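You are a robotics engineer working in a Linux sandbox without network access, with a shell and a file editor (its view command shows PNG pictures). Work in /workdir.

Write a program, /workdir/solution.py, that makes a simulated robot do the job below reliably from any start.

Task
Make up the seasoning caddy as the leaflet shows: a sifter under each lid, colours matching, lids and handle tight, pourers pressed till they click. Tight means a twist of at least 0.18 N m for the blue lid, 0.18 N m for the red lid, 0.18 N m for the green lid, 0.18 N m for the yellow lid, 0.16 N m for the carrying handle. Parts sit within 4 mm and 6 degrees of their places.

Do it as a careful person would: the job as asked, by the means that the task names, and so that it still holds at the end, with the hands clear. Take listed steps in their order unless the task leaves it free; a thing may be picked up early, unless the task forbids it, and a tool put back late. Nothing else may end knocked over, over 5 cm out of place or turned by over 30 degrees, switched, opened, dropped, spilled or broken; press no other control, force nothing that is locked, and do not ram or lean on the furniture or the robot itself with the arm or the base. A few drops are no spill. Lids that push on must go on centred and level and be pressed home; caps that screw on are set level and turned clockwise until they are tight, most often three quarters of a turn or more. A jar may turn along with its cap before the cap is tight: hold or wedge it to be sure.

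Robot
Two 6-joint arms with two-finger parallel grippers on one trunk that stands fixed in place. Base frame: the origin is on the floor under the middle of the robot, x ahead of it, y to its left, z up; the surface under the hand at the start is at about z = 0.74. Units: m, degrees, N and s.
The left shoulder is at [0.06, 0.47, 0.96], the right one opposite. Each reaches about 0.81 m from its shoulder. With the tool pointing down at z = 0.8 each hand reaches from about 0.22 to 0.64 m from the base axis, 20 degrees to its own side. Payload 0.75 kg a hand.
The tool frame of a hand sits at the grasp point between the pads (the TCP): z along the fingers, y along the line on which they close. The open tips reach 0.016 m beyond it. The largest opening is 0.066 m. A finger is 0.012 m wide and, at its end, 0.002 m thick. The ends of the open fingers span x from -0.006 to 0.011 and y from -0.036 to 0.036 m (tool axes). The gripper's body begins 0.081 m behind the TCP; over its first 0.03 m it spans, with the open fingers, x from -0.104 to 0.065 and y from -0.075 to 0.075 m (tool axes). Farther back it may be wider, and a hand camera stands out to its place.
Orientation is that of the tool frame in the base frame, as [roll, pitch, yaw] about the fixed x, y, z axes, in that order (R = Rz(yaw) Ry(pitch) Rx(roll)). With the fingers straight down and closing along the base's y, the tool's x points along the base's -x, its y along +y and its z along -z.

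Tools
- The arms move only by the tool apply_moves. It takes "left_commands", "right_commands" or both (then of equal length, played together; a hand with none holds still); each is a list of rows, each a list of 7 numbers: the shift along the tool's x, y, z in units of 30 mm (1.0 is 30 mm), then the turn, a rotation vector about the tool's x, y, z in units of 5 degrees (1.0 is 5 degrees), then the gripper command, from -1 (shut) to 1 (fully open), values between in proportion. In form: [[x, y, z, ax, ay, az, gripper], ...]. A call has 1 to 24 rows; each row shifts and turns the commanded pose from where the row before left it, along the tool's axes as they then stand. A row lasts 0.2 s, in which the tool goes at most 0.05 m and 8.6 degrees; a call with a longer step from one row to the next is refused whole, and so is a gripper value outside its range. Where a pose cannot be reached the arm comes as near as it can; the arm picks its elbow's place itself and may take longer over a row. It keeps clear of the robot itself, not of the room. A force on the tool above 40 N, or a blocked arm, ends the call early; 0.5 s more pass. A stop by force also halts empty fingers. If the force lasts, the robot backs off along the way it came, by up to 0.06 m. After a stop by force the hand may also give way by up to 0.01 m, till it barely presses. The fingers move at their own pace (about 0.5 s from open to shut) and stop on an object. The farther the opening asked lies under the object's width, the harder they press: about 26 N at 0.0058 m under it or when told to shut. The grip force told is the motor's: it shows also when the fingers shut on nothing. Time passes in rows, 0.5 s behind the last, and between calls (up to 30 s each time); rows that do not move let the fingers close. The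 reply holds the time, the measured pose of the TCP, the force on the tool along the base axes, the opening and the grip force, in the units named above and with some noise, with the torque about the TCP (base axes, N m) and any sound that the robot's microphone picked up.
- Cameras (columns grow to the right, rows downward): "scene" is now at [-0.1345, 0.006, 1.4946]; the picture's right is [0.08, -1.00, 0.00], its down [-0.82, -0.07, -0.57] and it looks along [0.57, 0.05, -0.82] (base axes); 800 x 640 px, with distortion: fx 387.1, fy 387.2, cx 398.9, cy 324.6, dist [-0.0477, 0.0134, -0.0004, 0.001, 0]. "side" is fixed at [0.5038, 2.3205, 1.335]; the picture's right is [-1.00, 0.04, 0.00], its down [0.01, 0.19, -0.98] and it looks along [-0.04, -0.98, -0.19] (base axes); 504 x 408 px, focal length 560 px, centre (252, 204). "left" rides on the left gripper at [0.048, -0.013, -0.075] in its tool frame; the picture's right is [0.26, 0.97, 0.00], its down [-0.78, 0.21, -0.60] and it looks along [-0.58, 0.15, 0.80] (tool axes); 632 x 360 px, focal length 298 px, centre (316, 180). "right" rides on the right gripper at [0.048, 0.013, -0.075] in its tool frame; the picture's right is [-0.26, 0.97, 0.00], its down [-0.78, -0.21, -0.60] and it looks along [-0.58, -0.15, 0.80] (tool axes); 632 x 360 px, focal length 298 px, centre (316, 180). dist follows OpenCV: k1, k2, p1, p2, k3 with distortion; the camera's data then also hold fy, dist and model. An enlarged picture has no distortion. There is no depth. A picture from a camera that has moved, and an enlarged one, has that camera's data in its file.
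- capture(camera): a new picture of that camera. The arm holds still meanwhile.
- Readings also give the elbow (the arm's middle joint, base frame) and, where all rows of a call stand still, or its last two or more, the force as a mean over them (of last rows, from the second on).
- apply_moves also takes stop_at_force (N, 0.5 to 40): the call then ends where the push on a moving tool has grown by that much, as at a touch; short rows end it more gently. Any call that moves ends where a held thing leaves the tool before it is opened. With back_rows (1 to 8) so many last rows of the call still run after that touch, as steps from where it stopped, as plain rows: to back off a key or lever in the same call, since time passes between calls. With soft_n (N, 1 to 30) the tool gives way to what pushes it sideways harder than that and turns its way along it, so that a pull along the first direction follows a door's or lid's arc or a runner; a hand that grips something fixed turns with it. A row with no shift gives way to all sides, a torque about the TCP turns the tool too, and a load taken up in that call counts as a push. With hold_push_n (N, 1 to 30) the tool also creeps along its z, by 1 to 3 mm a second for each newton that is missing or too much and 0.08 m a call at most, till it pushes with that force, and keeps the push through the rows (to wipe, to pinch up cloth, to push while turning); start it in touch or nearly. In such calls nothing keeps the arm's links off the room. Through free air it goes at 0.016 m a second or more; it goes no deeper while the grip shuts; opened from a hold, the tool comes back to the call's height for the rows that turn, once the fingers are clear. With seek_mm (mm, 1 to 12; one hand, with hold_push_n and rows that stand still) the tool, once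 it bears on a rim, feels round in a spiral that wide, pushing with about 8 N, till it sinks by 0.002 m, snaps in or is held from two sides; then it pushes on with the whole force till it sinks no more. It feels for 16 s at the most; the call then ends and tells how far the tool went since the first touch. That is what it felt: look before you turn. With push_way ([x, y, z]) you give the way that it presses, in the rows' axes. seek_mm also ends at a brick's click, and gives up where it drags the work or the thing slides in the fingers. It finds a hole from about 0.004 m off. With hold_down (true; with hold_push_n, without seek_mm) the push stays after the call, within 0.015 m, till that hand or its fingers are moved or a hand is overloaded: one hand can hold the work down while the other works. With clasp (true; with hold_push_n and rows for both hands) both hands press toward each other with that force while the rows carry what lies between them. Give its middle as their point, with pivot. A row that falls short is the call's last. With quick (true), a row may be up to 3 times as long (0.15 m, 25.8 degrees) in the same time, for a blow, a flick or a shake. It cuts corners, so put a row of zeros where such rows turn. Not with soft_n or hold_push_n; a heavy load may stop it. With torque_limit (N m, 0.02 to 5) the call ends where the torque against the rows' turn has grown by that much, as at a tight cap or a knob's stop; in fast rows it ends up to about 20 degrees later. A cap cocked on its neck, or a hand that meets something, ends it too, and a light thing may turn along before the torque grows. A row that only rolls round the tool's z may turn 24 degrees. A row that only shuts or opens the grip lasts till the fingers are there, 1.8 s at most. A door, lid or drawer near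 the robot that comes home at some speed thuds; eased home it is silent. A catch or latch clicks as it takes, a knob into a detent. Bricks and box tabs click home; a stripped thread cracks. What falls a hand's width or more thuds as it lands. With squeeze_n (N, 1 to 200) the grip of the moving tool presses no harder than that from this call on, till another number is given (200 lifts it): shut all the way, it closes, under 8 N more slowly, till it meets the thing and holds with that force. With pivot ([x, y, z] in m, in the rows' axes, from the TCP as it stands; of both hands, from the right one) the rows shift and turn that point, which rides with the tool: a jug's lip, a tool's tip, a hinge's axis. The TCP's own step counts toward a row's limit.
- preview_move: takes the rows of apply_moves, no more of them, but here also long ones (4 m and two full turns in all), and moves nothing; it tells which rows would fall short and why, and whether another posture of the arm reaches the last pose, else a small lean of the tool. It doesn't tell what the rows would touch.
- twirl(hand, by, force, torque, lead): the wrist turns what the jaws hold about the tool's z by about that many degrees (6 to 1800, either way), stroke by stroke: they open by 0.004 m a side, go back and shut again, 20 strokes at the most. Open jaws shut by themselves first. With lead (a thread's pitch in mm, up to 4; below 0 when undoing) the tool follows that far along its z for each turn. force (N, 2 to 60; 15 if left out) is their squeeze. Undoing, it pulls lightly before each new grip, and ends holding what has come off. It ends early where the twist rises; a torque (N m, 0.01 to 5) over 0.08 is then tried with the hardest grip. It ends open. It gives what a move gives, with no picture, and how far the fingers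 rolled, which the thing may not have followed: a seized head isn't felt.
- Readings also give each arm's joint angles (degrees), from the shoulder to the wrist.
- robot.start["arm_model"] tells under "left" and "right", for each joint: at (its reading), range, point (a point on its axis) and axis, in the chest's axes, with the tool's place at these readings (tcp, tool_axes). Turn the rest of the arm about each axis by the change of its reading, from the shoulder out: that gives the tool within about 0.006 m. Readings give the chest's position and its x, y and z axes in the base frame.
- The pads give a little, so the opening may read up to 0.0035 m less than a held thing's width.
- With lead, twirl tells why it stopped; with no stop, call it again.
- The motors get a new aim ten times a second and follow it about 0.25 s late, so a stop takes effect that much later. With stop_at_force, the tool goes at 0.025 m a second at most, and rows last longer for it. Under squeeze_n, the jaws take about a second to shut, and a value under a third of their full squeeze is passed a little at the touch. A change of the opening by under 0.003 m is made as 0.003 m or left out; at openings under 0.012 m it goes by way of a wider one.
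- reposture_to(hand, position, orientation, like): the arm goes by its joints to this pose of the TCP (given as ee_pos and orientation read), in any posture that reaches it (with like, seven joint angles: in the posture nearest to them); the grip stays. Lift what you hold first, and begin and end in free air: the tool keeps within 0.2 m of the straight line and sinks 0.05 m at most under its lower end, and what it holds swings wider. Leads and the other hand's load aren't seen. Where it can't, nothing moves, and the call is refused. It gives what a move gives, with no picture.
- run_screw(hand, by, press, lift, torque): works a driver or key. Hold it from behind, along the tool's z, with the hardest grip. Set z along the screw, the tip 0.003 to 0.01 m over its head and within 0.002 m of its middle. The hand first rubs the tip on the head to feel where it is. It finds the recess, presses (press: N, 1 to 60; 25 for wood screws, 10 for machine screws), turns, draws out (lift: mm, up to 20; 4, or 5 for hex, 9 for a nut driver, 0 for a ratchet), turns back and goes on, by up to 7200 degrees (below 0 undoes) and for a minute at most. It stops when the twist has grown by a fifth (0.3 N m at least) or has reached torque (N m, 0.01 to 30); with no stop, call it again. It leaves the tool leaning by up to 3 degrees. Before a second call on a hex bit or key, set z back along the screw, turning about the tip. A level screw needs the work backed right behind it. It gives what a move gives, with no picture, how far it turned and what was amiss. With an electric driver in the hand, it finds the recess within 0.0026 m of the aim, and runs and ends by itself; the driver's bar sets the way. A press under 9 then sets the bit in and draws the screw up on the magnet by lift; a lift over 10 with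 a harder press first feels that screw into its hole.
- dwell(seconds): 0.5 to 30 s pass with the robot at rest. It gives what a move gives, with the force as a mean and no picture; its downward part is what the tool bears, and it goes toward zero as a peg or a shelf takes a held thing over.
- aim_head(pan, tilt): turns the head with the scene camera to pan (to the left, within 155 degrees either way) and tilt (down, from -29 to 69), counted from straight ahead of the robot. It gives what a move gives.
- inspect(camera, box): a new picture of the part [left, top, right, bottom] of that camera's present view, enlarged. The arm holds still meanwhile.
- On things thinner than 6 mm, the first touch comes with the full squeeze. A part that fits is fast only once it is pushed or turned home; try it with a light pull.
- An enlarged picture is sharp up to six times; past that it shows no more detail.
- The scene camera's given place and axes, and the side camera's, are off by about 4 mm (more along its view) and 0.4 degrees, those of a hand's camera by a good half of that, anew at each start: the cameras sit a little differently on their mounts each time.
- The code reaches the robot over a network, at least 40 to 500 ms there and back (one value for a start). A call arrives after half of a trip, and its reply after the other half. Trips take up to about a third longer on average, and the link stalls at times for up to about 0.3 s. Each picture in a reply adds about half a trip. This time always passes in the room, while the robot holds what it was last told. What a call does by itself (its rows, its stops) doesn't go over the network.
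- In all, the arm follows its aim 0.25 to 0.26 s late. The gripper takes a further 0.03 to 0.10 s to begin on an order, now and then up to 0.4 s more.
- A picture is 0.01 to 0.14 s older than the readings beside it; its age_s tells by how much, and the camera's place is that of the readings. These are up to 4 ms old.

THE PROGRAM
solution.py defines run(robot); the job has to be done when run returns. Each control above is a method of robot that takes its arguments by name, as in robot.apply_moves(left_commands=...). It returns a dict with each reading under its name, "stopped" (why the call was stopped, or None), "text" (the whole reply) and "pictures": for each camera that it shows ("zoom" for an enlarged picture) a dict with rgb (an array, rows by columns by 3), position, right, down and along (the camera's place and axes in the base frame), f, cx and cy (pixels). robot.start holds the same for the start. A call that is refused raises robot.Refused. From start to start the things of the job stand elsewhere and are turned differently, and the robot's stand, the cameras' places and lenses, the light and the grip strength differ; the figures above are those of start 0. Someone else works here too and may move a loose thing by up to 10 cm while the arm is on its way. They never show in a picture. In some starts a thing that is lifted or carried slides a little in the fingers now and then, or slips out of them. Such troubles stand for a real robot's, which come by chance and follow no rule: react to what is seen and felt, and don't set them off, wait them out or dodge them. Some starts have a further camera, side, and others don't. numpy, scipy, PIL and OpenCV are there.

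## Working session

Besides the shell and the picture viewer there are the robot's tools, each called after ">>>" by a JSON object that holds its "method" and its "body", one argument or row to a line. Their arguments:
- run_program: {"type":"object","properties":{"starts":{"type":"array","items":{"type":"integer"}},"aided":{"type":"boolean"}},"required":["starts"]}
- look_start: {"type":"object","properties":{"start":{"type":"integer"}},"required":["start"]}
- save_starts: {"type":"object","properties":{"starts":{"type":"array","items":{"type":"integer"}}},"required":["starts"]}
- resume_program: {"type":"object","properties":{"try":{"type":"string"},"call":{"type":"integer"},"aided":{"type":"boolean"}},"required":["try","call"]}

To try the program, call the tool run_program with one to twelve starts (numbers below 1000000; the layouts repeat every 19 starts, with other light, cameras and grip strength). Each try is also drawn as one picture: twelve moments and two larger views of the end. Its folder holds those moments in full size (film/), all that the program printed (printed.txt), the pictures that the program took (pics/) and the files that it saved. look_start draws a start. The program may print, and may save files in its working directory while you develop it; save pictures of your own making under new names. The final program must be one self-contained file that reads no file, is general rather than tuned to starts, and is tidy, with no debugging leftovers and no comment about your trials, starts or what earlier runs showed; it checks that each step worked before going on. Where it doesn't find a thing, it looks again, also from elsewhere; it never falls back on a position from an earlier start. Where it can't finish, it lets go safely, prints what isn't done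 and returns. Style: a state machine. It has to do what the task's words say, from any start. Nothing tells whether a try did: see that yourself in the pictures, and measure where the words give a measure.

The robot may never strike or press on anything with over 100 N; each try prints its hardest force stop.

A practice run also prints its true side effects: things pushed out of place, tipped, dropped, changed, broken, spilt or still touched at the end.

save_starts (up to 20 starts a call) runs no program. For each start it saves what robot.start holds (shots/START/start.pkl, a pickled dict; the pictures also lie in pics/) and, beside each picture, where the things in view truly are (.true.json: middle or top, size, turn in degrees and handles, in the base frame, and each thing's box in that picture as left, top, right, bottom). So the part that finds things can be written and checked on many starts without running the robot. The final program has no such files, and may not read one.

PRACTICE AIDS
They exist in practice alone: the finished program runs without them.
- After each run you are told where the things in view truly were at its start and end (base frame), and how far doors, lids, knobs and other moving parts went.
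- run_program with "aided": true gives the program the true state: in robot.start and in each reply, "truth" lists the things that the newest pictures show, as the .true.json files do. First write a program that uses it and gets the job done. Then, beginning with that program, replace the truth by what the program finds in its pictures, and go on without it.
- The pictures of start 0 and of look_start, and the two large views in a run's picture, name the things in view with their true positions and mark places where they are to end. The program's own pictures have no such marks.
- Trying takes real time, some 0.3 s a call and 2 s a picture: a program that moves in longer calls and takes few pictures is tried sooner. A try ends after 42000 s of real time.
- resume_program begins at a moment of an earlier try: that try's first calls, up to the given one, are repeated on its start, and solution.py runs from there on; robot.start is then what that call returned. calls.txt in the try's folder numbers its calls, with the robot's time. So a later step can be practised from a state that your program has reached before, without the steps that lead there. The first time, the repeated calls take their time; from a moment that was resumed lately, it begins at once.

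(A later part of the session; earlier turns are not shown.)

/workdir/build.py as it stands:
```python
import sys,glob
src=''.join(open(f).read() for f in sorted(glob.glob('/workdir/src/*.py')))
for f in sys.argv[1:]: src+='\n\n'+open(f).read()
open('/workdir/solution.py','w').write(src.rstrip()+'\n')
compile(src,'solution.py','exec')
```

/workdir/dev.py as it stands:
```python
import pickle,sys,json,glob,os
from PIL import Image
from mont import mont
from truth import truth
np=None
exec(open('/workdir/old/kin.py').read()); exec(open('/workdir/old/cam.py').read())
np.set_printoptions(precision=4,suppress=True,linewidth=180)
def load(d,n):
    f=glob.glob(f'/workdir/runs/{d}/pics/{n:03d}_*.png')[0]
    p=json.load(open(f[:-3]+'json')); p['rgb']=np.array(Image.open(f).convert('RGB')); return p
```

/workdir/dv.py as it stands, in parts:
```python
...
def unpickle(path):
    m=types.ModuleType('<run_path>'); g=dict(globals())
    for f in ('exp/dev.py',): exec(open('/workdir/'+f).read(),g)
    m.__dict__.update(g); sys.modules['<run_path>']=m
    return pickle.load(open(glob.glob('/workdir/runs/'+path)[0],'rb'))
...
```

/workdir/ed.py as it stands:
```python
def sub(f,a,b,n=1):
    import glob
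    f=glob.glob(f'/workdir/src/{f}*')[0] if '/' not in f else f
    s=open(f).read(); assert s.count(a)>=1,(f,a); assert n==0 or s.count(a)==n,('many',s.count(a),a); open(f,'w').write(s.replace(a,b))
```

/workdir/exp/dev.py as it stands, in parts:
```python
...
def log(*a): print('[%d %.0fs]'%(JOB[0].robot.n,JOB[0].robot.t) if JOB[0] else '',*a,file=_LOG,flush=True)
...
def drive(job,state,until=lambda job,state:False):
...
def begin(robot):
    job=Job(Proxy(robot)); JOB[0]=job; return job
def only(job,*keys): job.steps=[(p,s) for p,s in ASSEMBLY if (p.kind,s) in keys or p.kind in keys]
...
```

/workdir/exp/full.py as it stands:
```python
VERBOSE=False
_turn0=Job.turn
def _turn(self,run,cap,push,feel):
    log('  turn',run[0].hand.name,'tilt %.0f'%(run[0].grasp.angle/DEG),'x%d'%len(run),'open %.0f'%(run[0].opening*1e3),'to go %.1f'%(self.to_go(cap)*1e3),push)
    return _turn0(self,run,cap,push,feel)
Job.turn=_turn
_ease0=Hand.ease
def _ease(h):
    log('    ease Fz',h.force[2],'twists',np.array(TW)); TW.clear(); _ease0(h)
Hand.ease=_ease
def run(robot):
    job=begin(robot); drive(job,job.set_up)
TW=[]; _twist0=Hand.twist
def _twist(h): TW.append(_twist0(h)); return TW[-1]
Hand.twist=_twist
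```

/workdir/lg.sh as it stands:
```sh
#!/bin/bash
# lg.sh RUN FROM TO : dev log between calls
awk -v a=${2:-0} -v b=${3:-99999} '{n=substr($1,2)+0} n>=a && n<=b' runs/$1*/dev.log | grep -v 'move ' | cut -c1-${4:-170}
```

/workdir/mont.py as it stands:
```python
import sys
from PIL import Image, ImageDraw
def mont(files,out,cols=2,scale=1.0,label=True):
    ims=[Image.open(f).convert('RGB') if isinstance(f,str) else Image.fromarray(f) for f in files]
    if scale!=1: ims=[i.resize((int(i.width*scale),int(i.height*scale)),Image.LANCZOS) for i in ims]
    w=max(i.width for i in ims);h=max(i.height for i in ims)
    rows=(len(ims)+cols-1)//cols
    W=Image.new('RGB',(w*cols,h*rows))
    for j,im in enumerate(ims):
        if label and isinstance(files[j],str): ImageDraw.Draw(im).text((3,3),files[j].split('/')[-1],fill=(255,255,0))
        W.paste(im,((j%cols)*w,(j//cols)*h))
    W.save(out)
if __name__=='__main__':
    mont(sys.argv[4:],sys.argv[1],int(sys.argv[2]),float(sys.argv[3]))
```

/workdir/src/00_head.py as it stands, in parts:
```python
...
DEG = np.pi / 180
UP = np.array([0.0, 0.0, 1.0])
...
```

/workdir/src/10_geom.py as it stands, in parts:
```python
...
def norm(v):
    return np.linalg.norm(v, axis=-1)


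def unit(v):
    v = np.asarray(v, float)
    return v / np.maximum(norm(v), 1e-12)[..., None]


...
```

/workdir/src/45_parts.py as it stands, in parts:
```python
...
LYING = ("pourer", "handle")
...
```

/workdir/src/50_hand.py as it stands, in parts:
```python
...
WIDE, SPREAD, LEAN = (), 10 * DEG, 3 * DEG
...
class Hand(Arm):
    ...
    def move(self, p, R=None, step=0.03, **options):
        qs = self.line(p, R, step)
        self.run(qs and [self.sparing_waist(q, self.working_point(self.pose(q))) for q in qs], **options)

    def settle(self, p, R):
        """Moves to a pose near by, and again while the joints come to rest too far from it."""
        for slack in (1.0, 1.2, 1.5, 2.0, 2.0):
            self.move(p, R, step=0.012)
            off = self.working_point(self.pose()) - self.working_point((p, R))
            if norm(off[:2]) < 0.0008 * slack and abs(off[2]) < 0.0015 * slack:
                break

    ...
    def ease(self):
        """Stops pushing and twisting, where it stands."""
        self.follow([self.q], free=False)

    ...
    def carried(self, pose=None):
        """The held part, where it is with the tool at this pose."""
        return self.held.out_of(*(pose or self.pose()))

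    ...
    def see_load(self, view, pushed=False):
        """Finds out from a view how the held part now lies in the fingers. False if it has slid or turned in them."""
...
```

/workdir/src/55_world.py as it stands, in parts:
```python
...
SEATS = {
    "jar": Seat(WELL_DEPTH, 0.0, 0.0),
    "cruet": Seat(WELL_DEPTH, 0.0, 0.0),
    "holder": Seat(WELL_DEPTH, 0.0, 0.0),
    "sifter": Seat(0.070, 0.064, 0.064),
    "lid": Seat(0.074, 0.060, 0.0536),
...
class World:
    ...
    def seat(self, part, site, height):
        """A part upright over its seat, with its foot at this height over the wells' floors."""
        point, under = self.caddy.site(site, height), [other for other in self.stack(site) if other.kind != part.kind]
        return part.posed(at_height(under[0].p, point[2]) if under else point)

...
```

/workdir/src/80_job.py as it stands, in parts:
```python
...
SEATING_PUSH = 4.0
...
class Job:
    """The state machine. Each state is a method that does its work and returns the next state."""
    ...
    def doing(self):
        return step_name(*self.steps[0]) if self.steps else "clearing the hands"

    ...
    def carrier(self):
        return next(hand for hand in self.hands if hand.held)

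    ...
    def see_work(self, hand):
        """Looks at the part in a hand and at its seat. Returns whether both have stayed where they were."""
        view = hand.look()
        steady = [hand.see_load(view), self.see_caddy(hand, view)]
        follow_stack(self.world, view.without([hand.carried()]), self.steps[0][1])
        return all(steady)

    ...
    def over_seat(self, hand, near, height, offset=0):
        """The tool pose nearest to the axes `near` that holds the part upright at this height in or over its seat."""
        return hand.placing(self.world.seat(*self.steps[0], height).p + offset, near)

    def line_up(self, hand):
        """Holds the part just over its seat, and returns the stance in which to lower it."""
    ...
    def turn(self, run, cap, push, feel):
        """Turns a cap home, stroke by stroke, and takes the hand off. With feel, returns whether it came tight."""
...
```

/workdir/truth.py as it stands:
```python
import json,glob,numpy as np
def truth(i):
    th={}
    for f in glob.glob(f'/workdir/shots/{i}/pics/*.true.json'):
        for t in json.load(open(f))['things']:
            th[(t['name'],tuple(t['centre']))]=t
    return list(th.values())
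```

View /workdir/tmp/a.png

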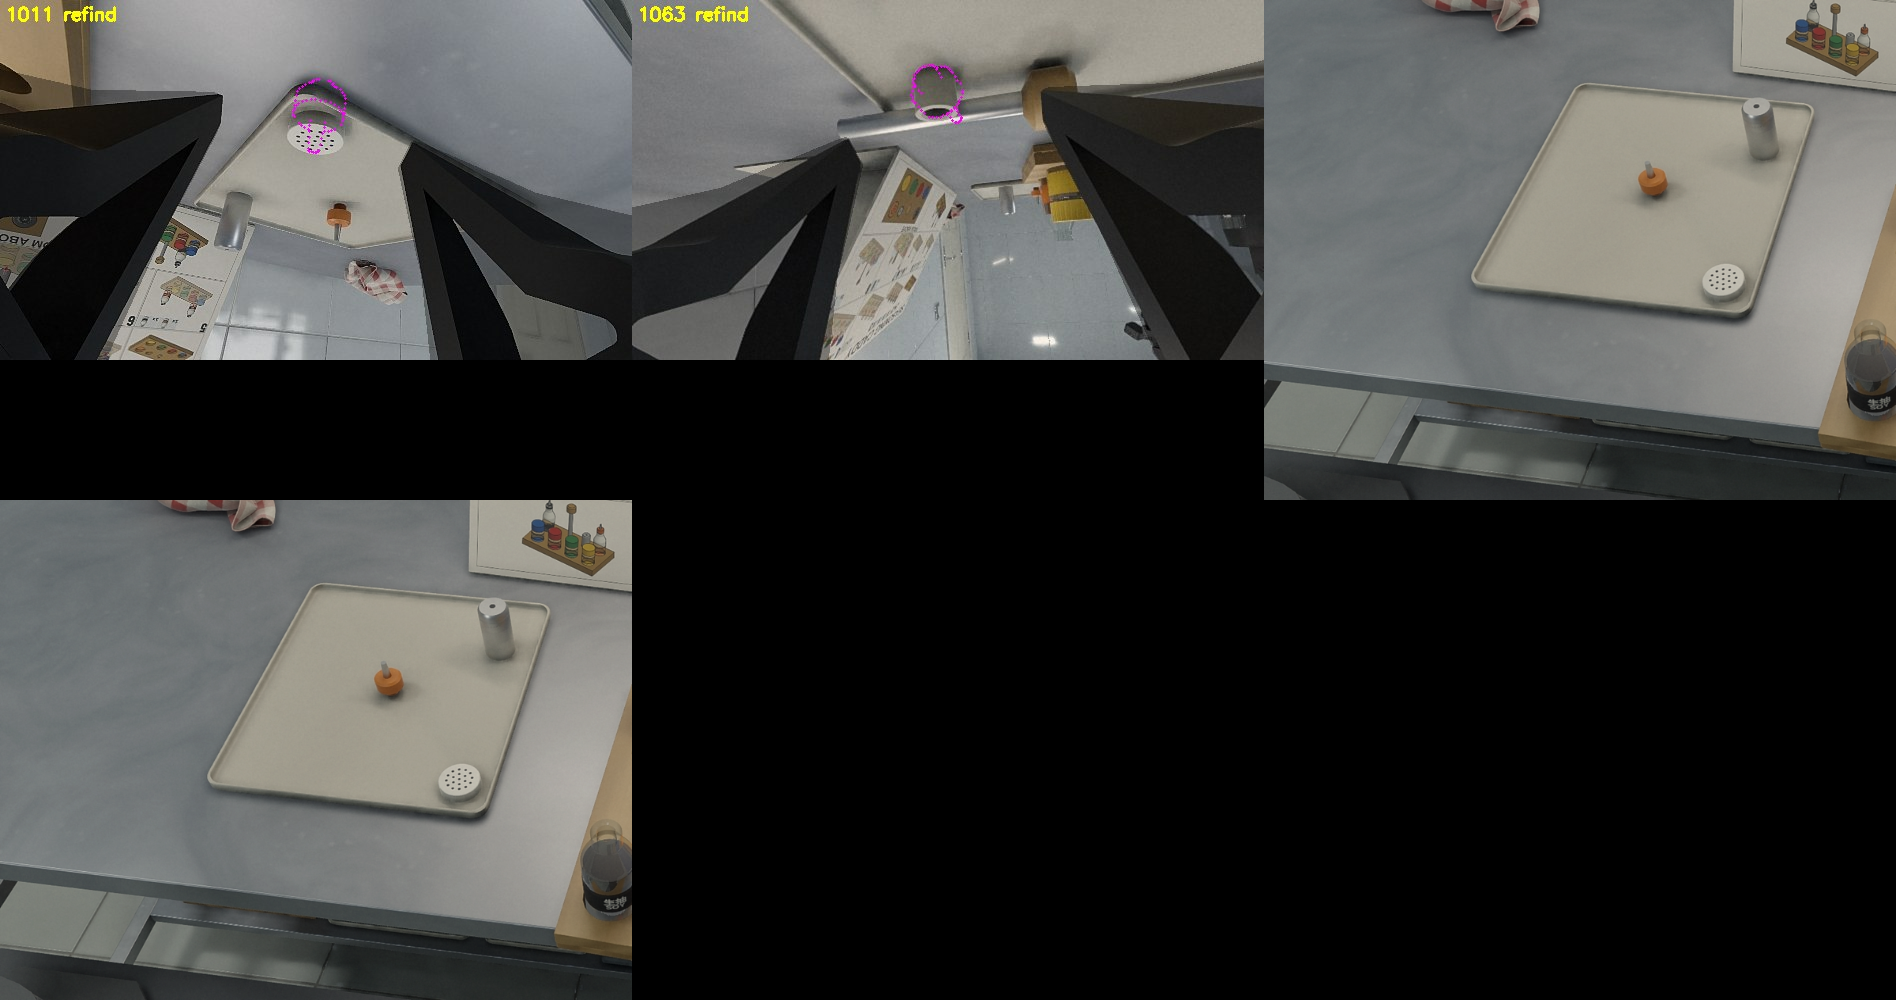

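```bash
cd /workdir && cat > t80.py <<'E'
from dv import *
run=sys.argv[1]; name=sys.argv[2]; last=None
for c in sorted(int(f.split('_')[-1][:-4]) for f in glob.glob(f'runs/{run}/ck_*.pkl')):
    job=unpickle(f'{run}/ck_{c}.pkl'); P=[(np.round(p.mark*1e3),np.round(p.axis,1)) for p in job.world.loose if str(p)==name]
    s=str(P)
    if last is None or len(P)!=len(last) or (P and norm(P[0][0]-last[0][0])>4): print(c,job.doing(),s)
    last=P
E
python3 t80.py 052_start63 'black pourer'; python3 t80.py 052_start82 'black pourer'; python3 t80.py 051_start8 'orange pourer';  ./lg.sh 052_start63 646 692 150 | grep -v 'ease\|caddy scene\|stack moved'
```

```text
70 blue jar [(array([374., 315., 752.]), array([1. , 0.3, 0.1]))]
958 black cruet [(array([400., 301., 753.]), array([-0.6, -0.8,  0. ]))]
983 orange cruet [(array([389., 282., 758.]), array([ 1. ,  0. , -0.1]))]
1009 black pourer [(array([397., 280., 751.]), array([0., 0., 1.]))]
1018 black pourer []
1060 black pourer [(array([ 632., -167.,  751.]), array([-0.1, -0.2,  1. ]))]
1063 black pourer [(array([ 640., -177.,  752.]), array([-0.3,  0.9,  0.3]))]
90 blue jar [(array([373., 312., 752.]), array([1. , 0.3, 0.1]))]
857 black pourer []
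70 blue jar [(array([442., 289., 751.]), array([0., 0., 1.]))]
1128 black cruet []
[646 1363s]   refind green lid [ 0.4  -0.35  0.28] turn 2 plain 0.86 TRUE-est [  1.1 -11.2  -0.4] tilt 180/180
[662 1391s] checkpoint fetch green lid 227MB
[662 1391s] checkpoint relay green lid 227MB
[664 1406s]   refind green lid [-0.18 -0.4  -0.78] turn 1 plain 0.86 TRUE-est [  3.2 -10.6   0.7] tilt 90/89
[670 1421s] TEXT ['heard: thud']
[671 1423s] TEXT ['heard: thud']
[682 1438s] checkpoint fetch green lid 227MB
[684 1444s]   refind green lid [-0.83 -0.34  0.  ] turn 0 plain 0.77 TRUE-est [  3.8 -11.7  -0.3] tilt 0/0
[690 1455s] checkpoint place green lid 227MB
[692 1458s]   load green lid shift [-1.06 -0.11 -0.22] axis [ 0.63  0.17 -0.11] clar 0.70 w 45.4 ang 10 TRUE-est [  0.8 -11.7   0.4] tilt 1/1 True
```

```bash
cd /workdir && cat > e2.py <<'E'
from ed import sub
sub('50','''    def see_load(self, view, pushed=False):''','''    def see_load(self, view):''')
sub('50','''        # A part that hangs straight down slides along its axis; one that was picked up lying, any way.
        spread = np.array([0.004, 0.003, 4 * DEG] if last.kind in LYING else [0.004, 0.0012, 2 * DEG])
        lean = R * [DEG, spread[2] - DEG, DEG]
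        if pushed or last.kind in WIDE:
            spread[2] = SPREAD
            lean = R * [DEG, LEAN, DEG]
''','''        spread = SLIDES.get(last.kind, (0.004, 0.0012, 2 * DEG))
        lean = R * [DEG, min(spread[2] - DEG, 3 * DEG), DEG]
''')
sub('50','''WIDE, SPREAD, LEAN = (), 10 * DEG, 3 * DEG
''','')
sub('50','''

def finger_points(''','''# How far the parts that sit less firmly in the fingers are apt to slide along and across their axes, and to turn.
SLIDES = {"pourer": (0.004, 0.003, 4 * DEG), "handle": (0.004, 0.003, 4 * DEG), "lid": (0.004, 0.0012, 10 * DEG)}


def finger_points(''')
sub('80','''force=-SEATING_PUSH * UP, free=False)
            hand.ease()
''','''force=-SEATING_PUSH * UP, free=False)
        hand.ease()
''')
E
PYTHONPATH=. python3 e2.py; cat > exp/ins.py <<'E'
RND=np.random.default_rng(int(time.time()*1000)%100000+os.getpid())
_place0=Job.place
def _place(self):
    hand=self.carrier(); kind=hand.held.kind; seat=SEATS[kind]
    for k in range({'lid':12,'sifter':7,'jar':4}[kind]):
        st=self.line_up(hand) if k==0 else st
        if k:
            hand.move(*self.over_seat(hand,st.R,seat.entry+.008)); self.see_work(hand)
        out=unit((hand.carried().p-hand.shoulder)*[1,1,0]); side=np.cross(UP,out)
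        o=RND.uniform([-2.2,-1.2],[1.2,1.2]); step=RND.choice([.005,.0015]); offset=(o[0]*out+o[1]*side)*1e-3
        pose=lambda h:self.over_seat(hand,st.R,h,offset)
        def where():
            d=hand.carried().p-self.world.seat(*self.steps[0],seat.entry).p
            return [round(float(v)*1e3,2) for v in (d@out,d@side,d[2])]+[float(hand.force[2])]
        hand.settle(*pose(seat.entry+.004)); a=where()
        hand.move(*pose(max(seat.entry-.005,seat.rest-.002)),step=step,free=False); b=where(); c=None
        if b[2]<-1.5 and seat.entry-seat.rest>.008: hand.move(*pose(seat.rest-.002),step=step,free=False); c=where()
        log('INS',json.dumps(dict(kind=kind,hand=hand.name,o=list(o.round(2)),step=step,a=a,b=b,c=c,ang=round(hand.grasp.angle/DEG))))
        hand.move(*pose(seat.entry+.014),free=False)
    return _place0(self)
_place.__name__='place'; Job.place=_place
import json
def _skip(self): return self.step_done
_skip.__name__='screw'; Job.screw=_skip
def shot(*a): pass
def keep(*a,**k): pass
def run(robot):
    job=begin(robot); only(job,'jar','sifter','lid'); drive(job,job.set_up)
E
python3 build.py exp/dev.py exp/full.py exp/ins.py
```

```text
(no output)
```

>>> {"method": "run_program", "body": {
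  "starts": [63,65,84,40,49,53],
  "aided": true
}}

```text
start 63: the program ran to its end; ended at 1343 s after 986 calls; force stops 6, the hardest at 40 N; side effects: none; picture: runs/056_start63/film.png
truly, at the start (base frame, m): bamboo caddy middle [0.492, 0.094, 0.761], turned 162.0 degrees; salt jar middle [0.513, 0.316, 0.779], turned 66.0 degrees; sifter middle [0.379, -0.238, 0.745], turned -170.0 degrees; chilli jar middle [0.425, 0.489, 0.779], turned -117.0 degrees; sifter middle [0.473, -0.258, 0.749], turned 56.0 degrees; pepper jar middle [0.448, 0.39, 0.779], turned -90.0 degrees; sifter middle [0.443, -0.323, 0.749], turned -108.0 degrees; cumin jar middle [0.533, 0.449, 0.779], turned -15.0 degrees; sifter middle [0.615, -0.271, 0.749], turned -148.0 degrees; soy cruet middle [0.606, 0.367, 0.796], turned 56.0 degrees; vinegar cruet middle [0.602, 0.465, 0.796], turned 67.0 degrees; toothpick holder middle [0.608, 0.299, 0.774], turned 58.0 degrees; blue lid middle [0.538, -0.165, 0.755], turned -90.0 degrees; red lid middle [0.45, -0.188, 0.755], turned 22.0 degrees; green lid middle [0.538, -0.335, 0.755], turned -90.0 degrees; yellow lid middle [0.538, -0.25, 0.755], turned -90.0 degrees
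truly, at the end (base frame, m): bamboo caddy middle [0.442, 0.079, 0.761], turned -4.0 degrees; salt jar middle [0.333, 0.049, 0.787], turned 9.0 degrees; sifter middle [0.546, 0.033, 0.821], turned -117.0 degrees; chilli jar middle [0.582, -0.417, 0.763], turned -179.0 degrees; sifter middle [0.582, -0.451, 0.762], turned -179.0 degrees; pepper jar middle [0.477, 0.037, 0.787], turned -139.0 degrees; sifter middle [0.477, 0.037, 0.821], turned -3.0 degrees; cumin jar middle [0.546, 0.033, 0.787], turned -48.0 degrees; sifter middle [0.334, 0.049, 0.821], turned -109.0 degrees; soy cruet middle [0.606, 0.367, 0.796], turned 56.0 degrees; vinegar cruet middle [0.601, 0.465, 0.796], turned 67.0 degrees; toothpick holder middle [0.608, 0.299, 0.774], turned 58.0 degrees; blue lid middle [0.333, 0.049, 0.824], turned -60.0 degrees; red lid middle [0.582, -0.453, 0.763], turned -178.0 degrees; green lid middle [0.435, -0.041, 0.755], turned -123.0 degrees; yellow lid middle [0.605, -0.266, 0.755], turned -110.0 degrees
blue jar: done
red jar: done
green jar: done
yellow jar: done
sifter on the blue jar: done
sifter on the red jar: done
sifter on the green jar: done
sifter on the yellow jar: done
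blue lid: done
red lid: it does not go into its seat
red lid: the right hand was stopped: stopped in row 7 (right hand): the force on the tool passed its limit at 40 N (the readings are from after the stop); the commanded pose is now the measured one
red lid: the right hand was stopped: stopped in row 6 (right hand): the force on the tool passed its limit at 40 N (the readings are from after the stop); the commanded pose is now the measured one
red lid: the right hand was stopped: stopped in row 8 (right hand): the force on the tool passed its limit at 40 N (the readings are from after the stop); the commanded pose is now the measured one
red lid: the right hand was stopped: stopped in row 7 (right hand): the force on the tool passed its limit at 40 N (the readings are from after the stop); the commanded pose is now the measured one
red lid: the right hand was stopped: stopped in row 6 (right hand): the force on the tool passed its limit at 40 N (the readings are from after the stop); the commanded pose is now the measured one
red lid: the right hand was stopped: stopped in row 3 (right hand): the force on the tool passed its limit at 40 N (the readings are from after the stop); the commanded pose is now the measured one
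Not done: red lid, green lid, yellow lid

start 65: the program ran to its end; ended at 1487 s after 1047 calls; force stops 3, the hardest at 40 N; side effects: none; picture: runs/056_start65/film.png
truly, at the start (base frame, m): bamboo caddy middle [0.424, -0.03, 0.761], turned -107.0 degrees; salt jar middle [0.4, 0.19, 0.779], turned -7.0 degrees; sifter middle [0.348, -0.251, 0.749], turned -90.0 degrees; chilli jar middle [0.273, 0.366, 0.775], turned -6.0 degrees; sifter middle [0.498, -0.357, 0.749], turned -2.0 degrees; pepper jar middle [0.364, 0.299, 0.779], turned -36.0 degrees; sifter middle [0.337, -0.317, 0.749], turned 134.0 degrees; cumin jar middle [0.436, 0.393, 0.779], turned 39.0 degrees; sifter middle [0.348, -0.449, 0.749], turned -90.0 degrees; soy cruet middle [0.522, 0.25, 0.796], turned 52.0 degrees; vinegar cruet middle [0.528, 0.375, 0.796], turned -90.0 degrees; toothpick holder middle [0.598, 0.374, 0.77], turned -165.0 degrees; blue lid middle [0.469, -0.271, 0.755], turned 62.0 degrees; red lid middle [0.523, -0.435, 0.755], turned -90.0 degrees; green lid middle [0.455, -0.445, 0.755], turned -79.0 degrees; yellow lid middle [0.407, -0.355, 0.755], turned -150.0 degrees
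truly, at the end (base frame, m): bamboo caddy middle [0.379, 0.056, 0.761], turned -4.0 degrees; salt jar middle [0.27, 0.026, 0.787], turned -14.0 degrees; sifter middle [0.313, -0.096, 0.809], turned -54.0 degrees; chilli jar middle [0.339, 0.02, 0.787], turned -71.0 degrees; sifter middle [0.27, 0.026, 0.821], turned 59.0 degrees; pepper jar middle [0.313, -0.095, 0.775], turned -19.0 degrees; sifter middle [0.339, 0.02, 0.821], turned 154.0 degrees; cumin jar middle [0.483, 0.011, 0.787], turned -17.0 degrees; sifter middle [0.483, 0.012, 0.821], turned -127.0 degrees; soy cruet middle [0.522, 0.25, 0.796], turned 52.0 degrees; vinegar cruet middle [0.528, 0.375, 0.796], turned -90.0 degrees; toothpick holder middle [0.598, 0.374, 0.77], turned -165.0 degrees; blue lid middle [0.27, 0.026, 0.824], turned 94.0 degrees; red lid middle [0.339, 0.02, 0.824], turned -128.0 degrees; green lid middle [0.313, -0.095, 0.812], turned 96.0 degrees; yellow lid middle [0.407, -0.355, 0.755], turned -150.0 degrees
blue jar: done
red jar: done
green jar: done
yellow jar: done
sifter on the blue jar: done
sifter on the red jar: done
sifter on the green jar: done
sifter on the yellow jar: done
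blue lid: done
red lid: done
green lid: the right hand cannot reach
green lid: the right hand was stopped: stopped in row 6 (right hand): the force on the tool passed its limit at 40 N (the readings are from after the stop); the commanded pose is now the measured one
green lid: the right hand was stopped: stopped in row 4 (right hand): the force on the tool passed its limit at 40 N (the readings are from after the stop); the commanded pose is now the measured one
green lid: the right hand was stopped: stopped in row 4 (right hand): the force on the tool passed its limit at 40 N (the readings are from after the stop); the commanded pose is now the measured one
green lid: it is nowhere to be seen
green lid: it is nowhere to be seen
Not done: green lid, yellow lid

start 84: the program ran to its end; ended at 1685 s after 1119 calls; force stops 8, the hardest at 51 N; side effects: caddy jar1 is still touched; caddy lid1 is still touched; picture: runs/056_start84/film.png
truly, at the start (base frame, m): bamboo caddy middle [0.424, -0.03, 0.761], turned -107.0 degrees; salt jar middle [0.4, 0.19, 0.779], turned -7.0 degrees; sifter middle [0.348, -0.251, 0.749], turned -90.0 degrees; chilli jar middle [0.273, 0.366, 0.775], turned -6.0 degrees; sifter middle [0.498, -0.357, 0.749], turned -2.0 degrees; pepper jar middle [0.364, 0.299, 0.779], turned -36.0 degrees; sifter middle [0.337, -0.317, 0.749], turned 134.0 degrees; cumin jar middle [0.436, 0.393, 0.779], turned 39.0 degrees; sifter middle [0.348, -0.449, 0.749], turned -90.0 degrees; soy cruet middle [0.522, 0.25, 0.796], turned 52.0 degrees; vinegar cruet middle [0.528, 0.375, 0.796], turned -90.0 degrees; toothpick holder middle [0.598, 0.374, 0.77], turned -165.0 degrees; blue lid middle [0.469, -0.271, 0.755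], turned 62.0 degrees; red lid middle [0.523, -0.435, 0.755], turned -90.0 degrees; green lid middle [0.455, -0.445, 0.755], turned -79.0 degrees; yellow lid middle [0.407, -0.355, 0.755], turned -150.0 degrees
truly, at the end (base frame, m): bamboo caddy middle [0.369, 0.051, 0.761], turned -4.0 degrees; salt jar middle [0.26, 0.018, 0.787], turned 23.0 degrees; sifter middle [0.403, 0.009, 0.821], turned -126.0 degrees; chilli jar middle [0.407, 0.618, 0.775], turned 99.0 degrees; pepper jar middle [0.402, 0.009, 0.787], turned -82.0 degrees; cumin jar middle [0.474, 0.005, 0.787], turned -14.0 degrees; sifter middle [0.474, 0.004, 0.821], turned -138.0 degrees; soy cruet middle [0.522, 0.25, 0.796], turned 52.0 degrees; vinegar cruet middle [0.526, 0.371, 0.796], turned -96.0 degrees; toothpick holder middle [0.598, 0.374, 0.77], turned -165.0 degrees; blue lid middle [0.26, 0.018, 0.824], turned 104.0 degrees; red lid middle [0.407, 0.619, 0.812], turned 57.0 degrees; green lid middle [0.455, -0.445, 0.755], turned -79.0 degrees; yellow lid middle [0.407, -0.355, 0.755], turned -150.0 degrees; black pourer middle [0.317, 0.19, 0.757], turned 178.0 degrees; orange pourer middle [0.443, 0.232, 0.764], turned 42.0 degrees
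blue jar: done
red jar: done
green jar: done
yellow jar: done
sifter on the blue jar: done
sifter on the red jar: done
sifter on the green jar: done
sifter on the yellow jar: done
blue lid: done
red lid: it does not sit in its seat
red lid: it does not go into its seat
red lid: the left hand was stopped: stopped in row 7 (left hand): the force on the tool passed its limit at 42 N (the readings are from after the stop); the commanded pose is now the measured one
red lid: the left hand was stopped: stopped in row 6 (left hand): the force on the tool passed its limit at 40 N (the readings are from after the stop); the commanded pose is now the measured one
red lid: the left hand was stopped: stopped in row 2 (left hand): the force on the tool passed its limit at 40 N (the readings are from after the stop); the commanded pose is now the measured one
red lid: the left hand was stopped: stopped in row 5 (left hand): the force on the tool passed its limit at 40 N (the readings are from after the stop); the commanded pose is now the measured one
red lid: the left hand was stopped: stopped in row 5 (left hand): the force on the tool passed its limit at 45 N (the readings are from after the stop); the commanded pose is now the measured one
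red lid: the left hand was stopped: stopped in row 4 (left hand): the force on the tool passed its limit at 44 N (the readings are from after the stop); the commanded pose is now the measured one
red lid: the left hand was stopped: stopped in row 4 (left hand): the force on the tool passed its limit at 51 N (the readings are from after the stop); the commanded pose is now the measured one
Not done: red lid, green lid, yellow lid

start 40: the program ran to its end; ended at 1405 s after 1032 calls; force stops 0; side effects: none; picture: runs/056_start40/film.png
truly, at the start (base frame, m): bamboo caddy middle [0.433, 0.011, 0.761], turned -126.0 degrees; salt jar middle [0.493, 0.253, 0.779], turned 91.0 degrees; sifter middle [0.399, -0.226, 0.749], turned -88.0 degrees; chilli jar middle [0.388, 0.426, 0.779], turned 3.0 degrees; sifter middle [0.423, -0.285, 0.749], turned 62.0 degrees; pepper jar middle [0.379, 0.357, 0.779], turned -59.0 degrees; sifter middle [0.416, -0.348, 0.749], turned -107.0 degrees; cumin jar middle [0.493, 0.371, 0.779], turned -79.0 degrees; sifter middle [0.405, -0.424, 0.749], turned -88.0 degrees; soy cruet middle [0.576, 0.325, 0.796], turned -91.0 degrees; vinegar cruet middle [0.577, 0.41, 0.796], turned -91.0 degrees; toothpick holder middle [0.597, 0.269, 0.774], turned 163.0 degrees; blue lid middle [0.49, -0.237, 0.755], turned -88.0 degrees; red lid middle [0.6, -0.304, 0.755], turned 50.0 degrees; green lid middle [0.495, -0.407, 0.755], turned -88.0 degrees; yellow lid middle [0.522, -0.339, 0.755], turned 15.0 degrees
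truly, at the end (base frame, m): bamboo caddy middle [0.384, 0.078, 0.761], turned -12.0 degrees; salt jar middle [0.27, 0.065, 0.787], turned 59.0 degrees; chilli jar middle [0.34, 0.048, 0.787], turned -59.0 degrees; pepper jar middle [0.413, 0.034, 0.787], turned -147.0 degrees; cumin jar middle [0.481, 0.019, 0.787], turned -136.0 degrees; sifter middle [0.481, 0.018, 0.821], turned -127.0 degrees; soy cruet middle [0.576, 0.324, 0.796], turned -91.0 degrees; vinegar cruet middle [0.577, 0.409, 0.796], turned -91.0 degrees; toothpick holder middle [0.597, 0.269, 0.774], turned 163.0 degrees; blue lid middle [0.27, 0.065, 0.824], turned -67.0 degrees; red lid middle [0.34, 0.048, 0.824], turned 59.0 degrees; green lid middle [0.413, 0.034, 0.824], turned -87.0 degrees; yellow lid middle [0.481, 0.019, 0.824], turned 55.0 degrees; black pourer middle [0.382, 0.258, 0.757], turned -48.0 degrees; orange pourer middle [0.466, 0.305, 0.757], turned -20.0 degrees; carrying handle middle [0.602, -0.229, 0.759], turned -97.0 degrees
blue jar: done
red jar: done
green jar: done
yellow jar: done
sifter on the blue jar: done
sifter on the red jar: done
sifter on the green jar: done
sifter on the yellow jar: done
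blue lid: done
red lid: done
green lid: done
yellow lid: done
The caddy is made up.

start 49: the program ran to its end; ended at 1477 s after 1139 calls; force stops 0; side effects: none; picture: runs/056_start49/film.png
truly, at the start (base frame, m): bamboo caddy middle [0.43, 0.138, 0.761], turned 77.0 degrees; salt jar middle [0.48, 0.372, 0.779], turned -88.0 degrees; sifter middle [0.401, -0.122, 0.749], turned -88.0 degrees; chilli jar middle [0.385, 0.539, 0.779], turned -88.0 degrees; sifter middle [0.376, -0.186, 0.749], turned 136.0 degrees; pepper jar middle [0.368, 0.436, 0.779], turned 58.0 degrees; sifter middle [0.405, -0.254, 0.749], turned -88.0 degrees; cumin jar middle [0.475, 0.542, 0.779], turned -88.0 degrees; sifter middle [0.407, -0.32, 0.749], turned -88.0 degrees; soy cruet middle [0.543, 0.465, 0.796], turned 123.0 degrees; vinegar cruet middle [0.565, 0.544, 0.796], turned -88.0 degrees; toothpick holder middle [0.588, 0.394, 0.774], turned 122.0 degrees; blue lid middle [0.471, -0.183, 0.755], turned -131.0 degrees; red lid middle [0.592, -0.295, 0.755], turned 83.0 degrees; green lid middle [0.466, -0.268, 0.755], turned 10.0 degrees; yellow lid middle [0.55, -0.209, 0.755], turned 61.0 degrees
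truly, at the end (base frame, m): bamboo caddy middle [0.386, 0.086, 0.761], turned -3.0 degrees; salt jar middle [0.275, 0.053, 0.787], turned 149.0 degrees; chilli jar middle [0.347, 0.05, 0.787], turned 176.0 degrees; pepper jar middle [0.421, 0.047, 0.787], turned -19.0 degrees; sifter middle [0.493, 0.043, 0.821], turned 7.0 degrees; cumin jar middle [0.492, 0.042, 0.787], turned -151.0 degrees; soy cruet middle [0.543, 0.465, 0.796], turned 123.0 degrees; vinegar cruet middle [0.565, 0.544, 0.796], turned -88.0 degrees; toothpick holder middle [0.588, 0.394, 0.774], turned 122.0 degrees; blue lid middle [0.275, 0.053, 0.824], turned -95.0 degrees; red lid middle [0.347, 0.05, 0.824], turned 107.0 degrees; green lid middle [0.421, 0.047, 0.824], turned 59.0 degrees; yellow lid middle [0.492, 0.042, 0.824], turned 92.0 degrees; black pourer middle [0.362, 0.347, 0.757], turned -175.0 degrees; orange pourer middle [0.438, 0.449, 0.757], turned 140.0 degrees; carrying handle middle [0.609, -0.116, 0.758], turned 50.0 degrees
blue jar: done
red jar: done
green jar: done
yellow jar: done
sifter on the blue jar: done
sifter on the red jar: the right hand cannot reach
sifter on the red jar: done
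sifter on the green jar: done
sifter on the yellow jar: done
blue lid: done
red lid: done
green lid: done
yellow lid: done
The caddy is made up.

start 53: the program ran to its end; ended at 1380 s after 1107 calls; force stops 0; side effects: none; picture: runs/056_start53/film.png
truly, at the start (base frame, m): bamboo caddy middle [0.494, 0.171, 0.761], turned 8.0 degrees; salt jar middle [0.371, 0.482, 0.775], turned 73.0 degrees; sifter middle [0.409, -0.189, 0.749], turned 126.0 degrees; chilli jar middle [0.448, 0.575, 0.779], turned -90.0 degrees; sifter middle [0.432, -0.12, 0.749], turned -97.0 degrees; pepper jar middle [0.45, 0.473, 0.779], turned 9.0 degrees; sifter middle [0.598, -0.071, 0.749], turned 67.0 degrees; cumin jar middle [0.538, 0.575, 0.779], turned -90.0 degrees; sifter middle [0.416, -0.251, 0.749], turned -97.0 degrees; soy cruet middle [0.605, 0.487, 0.796], turned 2.0 degrees; vinegar cruet middle [0.628, 0.575, 0.796], turned -90.0 degrees; toothpick holder middle [0.628, 0.405, 0.774], turned -90.0 degrees; blue lid middle [0.505, -0.061, 0.755], turned -7.0 degrees; red lid middle [0.618, -0.274, 0.755], turned 136.0 degrees; green lid middle [0.533, -0.251, 0.755], turned -31.0 degrees; yellow lid middle [0.502, -0.13, 0.755], turned 142.0 degrees
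truly, at the end (base frame, m): bamboo caddy middle [0.422, 0.093, 0.761], turned -2.0 degrees; salt jar middle [0.314, 0.06, 0.787], turned 33.0 degrees; chilli jar middle [0.386, 0.057, 0.787], turned -103.0 degrees; pepper jar middle [0.456, 0.053, 0.787], turned -50.0 degrees; sifter middle [0.53, 0.052, 0.821], turned 145.0 degrees; cumin jar middle [0.529, 0.052, 0.787], turned -79.0 degrees; soy cruet middle [0.605, 0.487, 0.796], turned 2.0 degrees; vinegar cruet middle [0.628, 0.575, 0.796], turned -90.0 degrees; toothpick holder middle [0.628, 0.405, 0.774], turned -90.0 degrees; blue lid middle [0.314, 0.06, 0.824], turned -9.0 degrees; red lid middle [0.386, 0.057, 0.824], turned 168.0 degrees; green lid middle [0.456, 0.053, 0.824], turned -52.0 degrees; yellow lid middle [0.529, 0.052, 0.824], turned 139.0 degrees; black pourer middle [0.425, 0.389, 0.757], turned -21.0 degrees; orange pourer middle [0.499, 0.479, 0.757], turned -113.0 degrees; carrying handle middle [0.63, -0.173, 0.759], turned -59.0 degrees
blue jar: done
red jar: done
green jar: done
yellow jar: done
sifter on the blue jar: done
sifter on the red jar: done
sifter on the green jar: done
sifter on the yellow jar: done
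blue lid: done
red lid: done
green lid: done
yellow lid: done
The caddy is made up.
```

```bash
cd /workdir && cat > t81.py <<'E'
import json,glob,sys,numpy as np
np.set_printoptions(precision=2,suppress=True,linewidth=180)
R=[]
for f in sorted(glob.glob(f'runs/{sys.argv[1]}_*/dev.log')):
    for l in open(f):
        if ' INS ' in l: d=json.loads(l[l.index('{'):]); d['run']=f[14:-8]; d['n']=int(l[1:].split()[0]); R.append(d)
for kind in ('lid','sifter','jar'):
    K=[d for d in R if d['kind']==kind]; print(kind,len(K))
    for step in (.005,.0015):
        S=[d for d in K if d['step']==step]
        a=np.array([d['a'] for d in S]); b=np.array([d['b'] for d in S]); hang=b[:,2]>-1.5
        part=np.array([d['c'] is not None and d['c'][2]>{'lid':-12,'jar':-11}[kind] for d in S])
        print(' step',step,'n',len(S),'hang',hang.sum(),'partial',part.sum(),'free drift',(b-a)[~hang].mean(0)[:2],(b-a)[~hang].std(0)[:2],'Fz hang',b[hang,3].mean().round(1))
        for lo in np.arange(-3,1.6,.75):
            m=(a[:,0]>=lo)&(a[:,0]<lo+.75); print('    out %5.2f..: n %2d hang %2d partial %2d'%(lo,m.sum(),hang[m].sum(),part[m].sum()),end=' |')
            m=(a[:,1]>=lo)&(a[:,1]<lo+.75); print(' side: n %2d hang %2d partial %2d'%(m.sum(),hang[m].sum(),part[m].sum()))
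    print(' b z hist',np.histogram([d['b'][2] for d in K],np.arange(-8,4.1,1))[0])
    if kind!='sifter': print(' c z hist',np.histogram([d['c'][2] for d in K if d['c']],np.arange(-18,-3.9,1))[0])
E
python3 t81.py 056; for s in 63 65 84; do n=$(grep -m1 TROUBLE runs/056_start$s/dev.log | cut -c2- | cut -d' ' -f1); echo == $s $n; done
```

```text
lid 235
 step 0.005 n 127 hang 49 partial 3 free drift [ 0.29 -0.  ] [1.02 0.57] Fz hang 6.8
    out -3.00..: n 12 hang  4 partial  1 | side: n  0 hang  0 partial  0
    out -2.25..: n 17 hang  4 partial  1 | side: n  2 hang  1 partial  0
    out -1.50..: n 37 hang 12 partial  0 | side: n 28 hang 12 partial  1
    out -0.75..: n 25 hang 10 partial  0 | side: n 38 hang 14 partial  0
    out  0.00..: n 13 hang  4 partial  1 | side: n 40 hang 15 partial  2
    out  0.75..: n 17 hang 10 partial  0 | side: n 17 hang  6 partial  0
    out  1.50..: n  4 hang  4 partial  0 | side: n  2 hang  1 partial  0
 step 0.0015 n 108 hang 53 partial 1 free drift [-0.25 -0.15] [0.92 0.62] Fz hang 7.4
    out -3.00..: n  9 hang  5 partial  0 | side: n  0 hang  0 partial  0
    out -2.25..: n 18 hang  9 partial  0 | side: n  2 hang  1 partial  0
    out -1.50..: n 22 hang 10 partial  0 | side: n 20 hang 10 partial  1
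    out -0.75..: n 29 hang 14 partial  0 | side: n 33 hang 17 partial  0
    out  0.00..: n 18 hang  7 partial  1 | side: n 28 hang 11 partial  0
    out  0.75..: n  7 hang  4 partial  0 | side: n 23 hang 14 partial  0
    out  1.50..: n  2 hang  2 partial  0 | side: n  2 hang  0 partial  0
 b z hist [ 6  8 32 29 38 14 12 33 57  3  0  0]
 c z hist [ 0  0  0  0 68 61  1  2  0  0  0  0  0  1]
sifter 172
 step 0.005 n 94 hang 14 partial 0 free drift [0.04 0.01] [0.91 0.59] Fz hang 5.3
    out -3.00..: n  7 hang  2 partial  0 | side: n  0 hang  0 partial  0
    out -2.25..: n 11 hang  2 partial  0 | side: n  1 hang  0 partial  0
    out -1.50..: n 15 hang  0 partial  0 | side: n 13 hang  2 partial  0
    out -0.75..: n 26 hang  2 partial  0 | side: n 31 hang  6 partial  0
    out  0.00..: n 16 hang  3 partial  0 | side: n 31 hang  4 partial  0
    out  0.75..: n 13 hang  3 partial  0 | side: n 15 hang  2 partial  0
    out  1.50..: n  5 hang  1 partial  0 | side: n  3 hang  0 partial  0
 step 0.0015 n 78 hang 10 partial 0 free drift [0.22 0.05] [0.8  0.53] Fz hang 5.5
    out -3.00..: n  9 hang  1 partial  0 | side: n  0 hang  0 partial  0
    out -2.25..: n 14 hang  1 partial  0 | side: n  0 hang  0 partial  0
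    out -1.50..: n 17 hang  2 partial  0 | side: n 10 hang  0 partial  0
    out -0.75..: n 15 hang  1 partial  0 | side: n 32 hang  4 partial  0
    out  0.00..: n 14 hang  2 partial  0 | side: n 22 hang  2 partial  0
    out  0.75..: n  8 hang  2 partial  0 | side: n 12 hang  3 partial  0
    out  1.50..: n  1 hang  1 partial  0 | side: n  2 hang  1 partial  0
 b z hist [ 0 20 33 27 20 36 20 13  3  0  0  0]
jar 96
 step 0.005 n 51 hang 2 partial 0 free drift [-0.02  0.09] [0.92 0.58] Fz hang 4.6
    out -3.00..: n  6 hang  0 partial  0 | side: n  0 hang  0 partial  0
    out -2.25..: n  7 hang  0 partial  0 | side: n  1 hang  0 partial  0
    out -1.50..: n  8 hang  0 partial  0 | side: n  9 hang  1 partial  0
    out -0.75..: n 15 hang  1 partial  0 | side: n 16 hang  0 partial  0
    out  0.00..: n  8 hang  0 partial  0 | side: n 15 hang  0 partial  0
    out  0.75..: n  6 hang  1 partial  0 | side: n  8 hang  0 partial  0
    out  1.50..: n  1 hang  0 partial  0 | side: n  2 hang  1 partial  0
 step 0.0015 n 45 hang 1 partial 0 free drift [-0.41 -0.09] [1.01 0.64] Fz hang 8.7
    out -3.00..: n  3 hang  0 partial  0 | side: n  0 hang  0 partial  0
    out -2.25..: n  7 hang  0 partial  0 | side: n  0 hang  0 partial  0
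    out -1.50..: n  9 hang  0 partial  0 | side: n  5 hang  0 partial  0
    out -0.75..: n 13 hang  0 partial  0 | side: n 16 hang  0 partial  0
    out  0.00..: n  8 hang  0 partial  0 | side: n 11 hang  0 partial  0
    out  0.75..: n  5 hang  1 partial  0 | side: n 12 hang  1 partial  0
    out  1.50..: n  0 hang  0 partial  0 | side: n  1 hang  0 partial  0
 b z hist [ 4 16 30 31 11  0  0  2  0  1  0  0]
 c z hist [ 0  0  0  0 34 53  6  0  0  0  0  0  0  0]
== 63 928
== 65 926
== 84 914
```

```bash
cd /workdir && ./lg.sh 056_start84 880 925 175 | grep -v 'stack moved\|checkpoint' | cut -c1-175; echo; ./lg.sh 056_start63 868 900 175 | grep -v 'stack moved\|checkpoint'
```

```text
[881 1320s]   load red lid shift [-0.18 -0.03  0.29] axis [ 0.25 -0.08 -0.07] clar 0.66 w 45.5 ang 0 TRUE-est [ 0.3 -1.3 -0.2] tilt 2/1 True
[881 1320s]   caddy hand True [-0.88 -2.14  0.25] [369.01  52.72 356.67]
[883 1322s]   load red lid shift [ 0.03  0.01 -0.04] axis [ 0.01  0.   -0.  ] clar 0.66 w 45.5 ang 0 TRUE-est [-0.2 -0.9 -0.1] tilt 2/0 True
[886 1327s]     ease Fz 21.5 twists []
[888 1328s]   load red lid shift [ 0.57 -0.19 -0.07] axis [-2.66  0.55  0.75] clar 0.68 w 45.6 ang 0 TRUE-est [ 0.  -1.5  0. ] tilt 2/1 True
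[891 1332s]   load red lid shift [ 0.16  0.02 -0.35] axis [-1.43  0.34  0.46] clar 0.70 w 45.6 ang 0 TRUE-est [ 0.4 -1.5  0.4] tilt 1/2 True
[893 1334s]   load red lid shift [ 0.07  0.01 -0.07] axis [-0.04  0.21  0.03] clar 0.69 w 45.6 ang 0 TRUE-est [ 0.6 -1.5  0.4] tilt 1/0 True
[896 1339s]     ease Fz 4.7 twists []
[898 1340s]   load red lid shift [ 0.1   0.03 -0.16] axis [-0.53 -0.08  0.17] clar 0.75 w 45.6 ang 0 TRUE-est [ 0.3 -2.   0.1] tilt 1/0 True
[902 1345s]   seated red lid r0 [1.33 3.84 1.28] [0.78 0.27] plain 0.79 TRUE-est [ 0.6 -1.9 -0.6] tilt 0/1
[908 1365s]   seated red lid l0 [1.68 4.1  1.61] [-0.27 -0.02] plain 0.79 TRUE-est [ 0.3 -2.2 -0.9] tilt 0/0
[914 1384s]   seated red lid r0 [1.8  3.42 1.58] [0.12 0.67] plain 0.80 TRUE-est [ 0.5 -1.6 -0.9] tilt 0/1
[914 1384s] TROUBLE check red lid it does not sit in its seat
[915 1386s]     ease Fz -0.4 twists []
[924 1400s]   caddy scene True [ 0.07 -0.23 -0.04] [368.8   52.64 356.63]

[872 1166s]     ease Fz 19.3 twists []
[874 1167s]   load red lid shift [ 0.57 -0.   -0.37] axis [-2.94 -0.97  0.73] clar 0.69 w 45.6 ang 10 TRUE-est [ 0.7 -9.8 -0.1] tilt 1/2 True
[877 1170s]   load red lid shift [-0.03  0.02  0.08] axis [ 0.19  0.39 -0.05] clar 0.67 w 45.6 ang 10 TRUE-est [ 0.8 -9.9  0.1] tilt 1/1 True
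[879 1172s]   load red lid shift [-0.05 -0.03  0.13] axis [ 0.19  0.41 -0.05] clar 0.69 w 45.6 ang 10 TRUE-est [  1.4 -10.1   0.2] tilt 1/1 True
[882 1176s]     ease Fz 17.7 twists []
[884 1177s]   load red lid shift [ 0.43 -0.05 -0.26] axis [-2.41 -0.7   0.7 ] clar 0.70 w 45.6 ang 10 TRUE-est [  0.8 -10.4   0.1] tilt 0/1 True
[887 1181s]   load red lid shift [-0.43 -0.07  0.65] axis [ 1.93 -0.4  -0.58] clar 0.66 w 45.6 ang 10 TRUE-est [  1.  -10.6   0.5] tilt 1/2 True
[889 1182s]   load red lid shift [ 0.07  0.04 -0.21] axis [-0.46  0.24  0.13] clar 0.67 w 45.6 ang 10 TRUE-est [  0.7 -10.6   0.8] tilt 1/0 True
[892 1187s]     ease Fz 19.2 twists []
[894 1188s]   load red lid shift [ 0.87 -0.21 -0.22] axis [-4.17  0.72  1.4 ] clar 0.70 w 45.4 ang 10 TRUE-est [ 1.4 -9.9  0.4] tilt 4/2 False
[897 1191s]   load red lid shift [ 0.45  0.14 -0.71] axis [-1.84  0.13  0.73] clar 0.72 w 45.4 ang 10 TRUE-est [ 0.8 -9.5 -0.3] tilt 1/1 True
[899 1193s]   load red lid shift [-0.02 -0.04  0.03] axis [-0.    0.12  0.  ] clar 0.74 w 45.4 ang 10 TRUE-est [  0.9 -10.3   0. ] tilt 1/0 True
```

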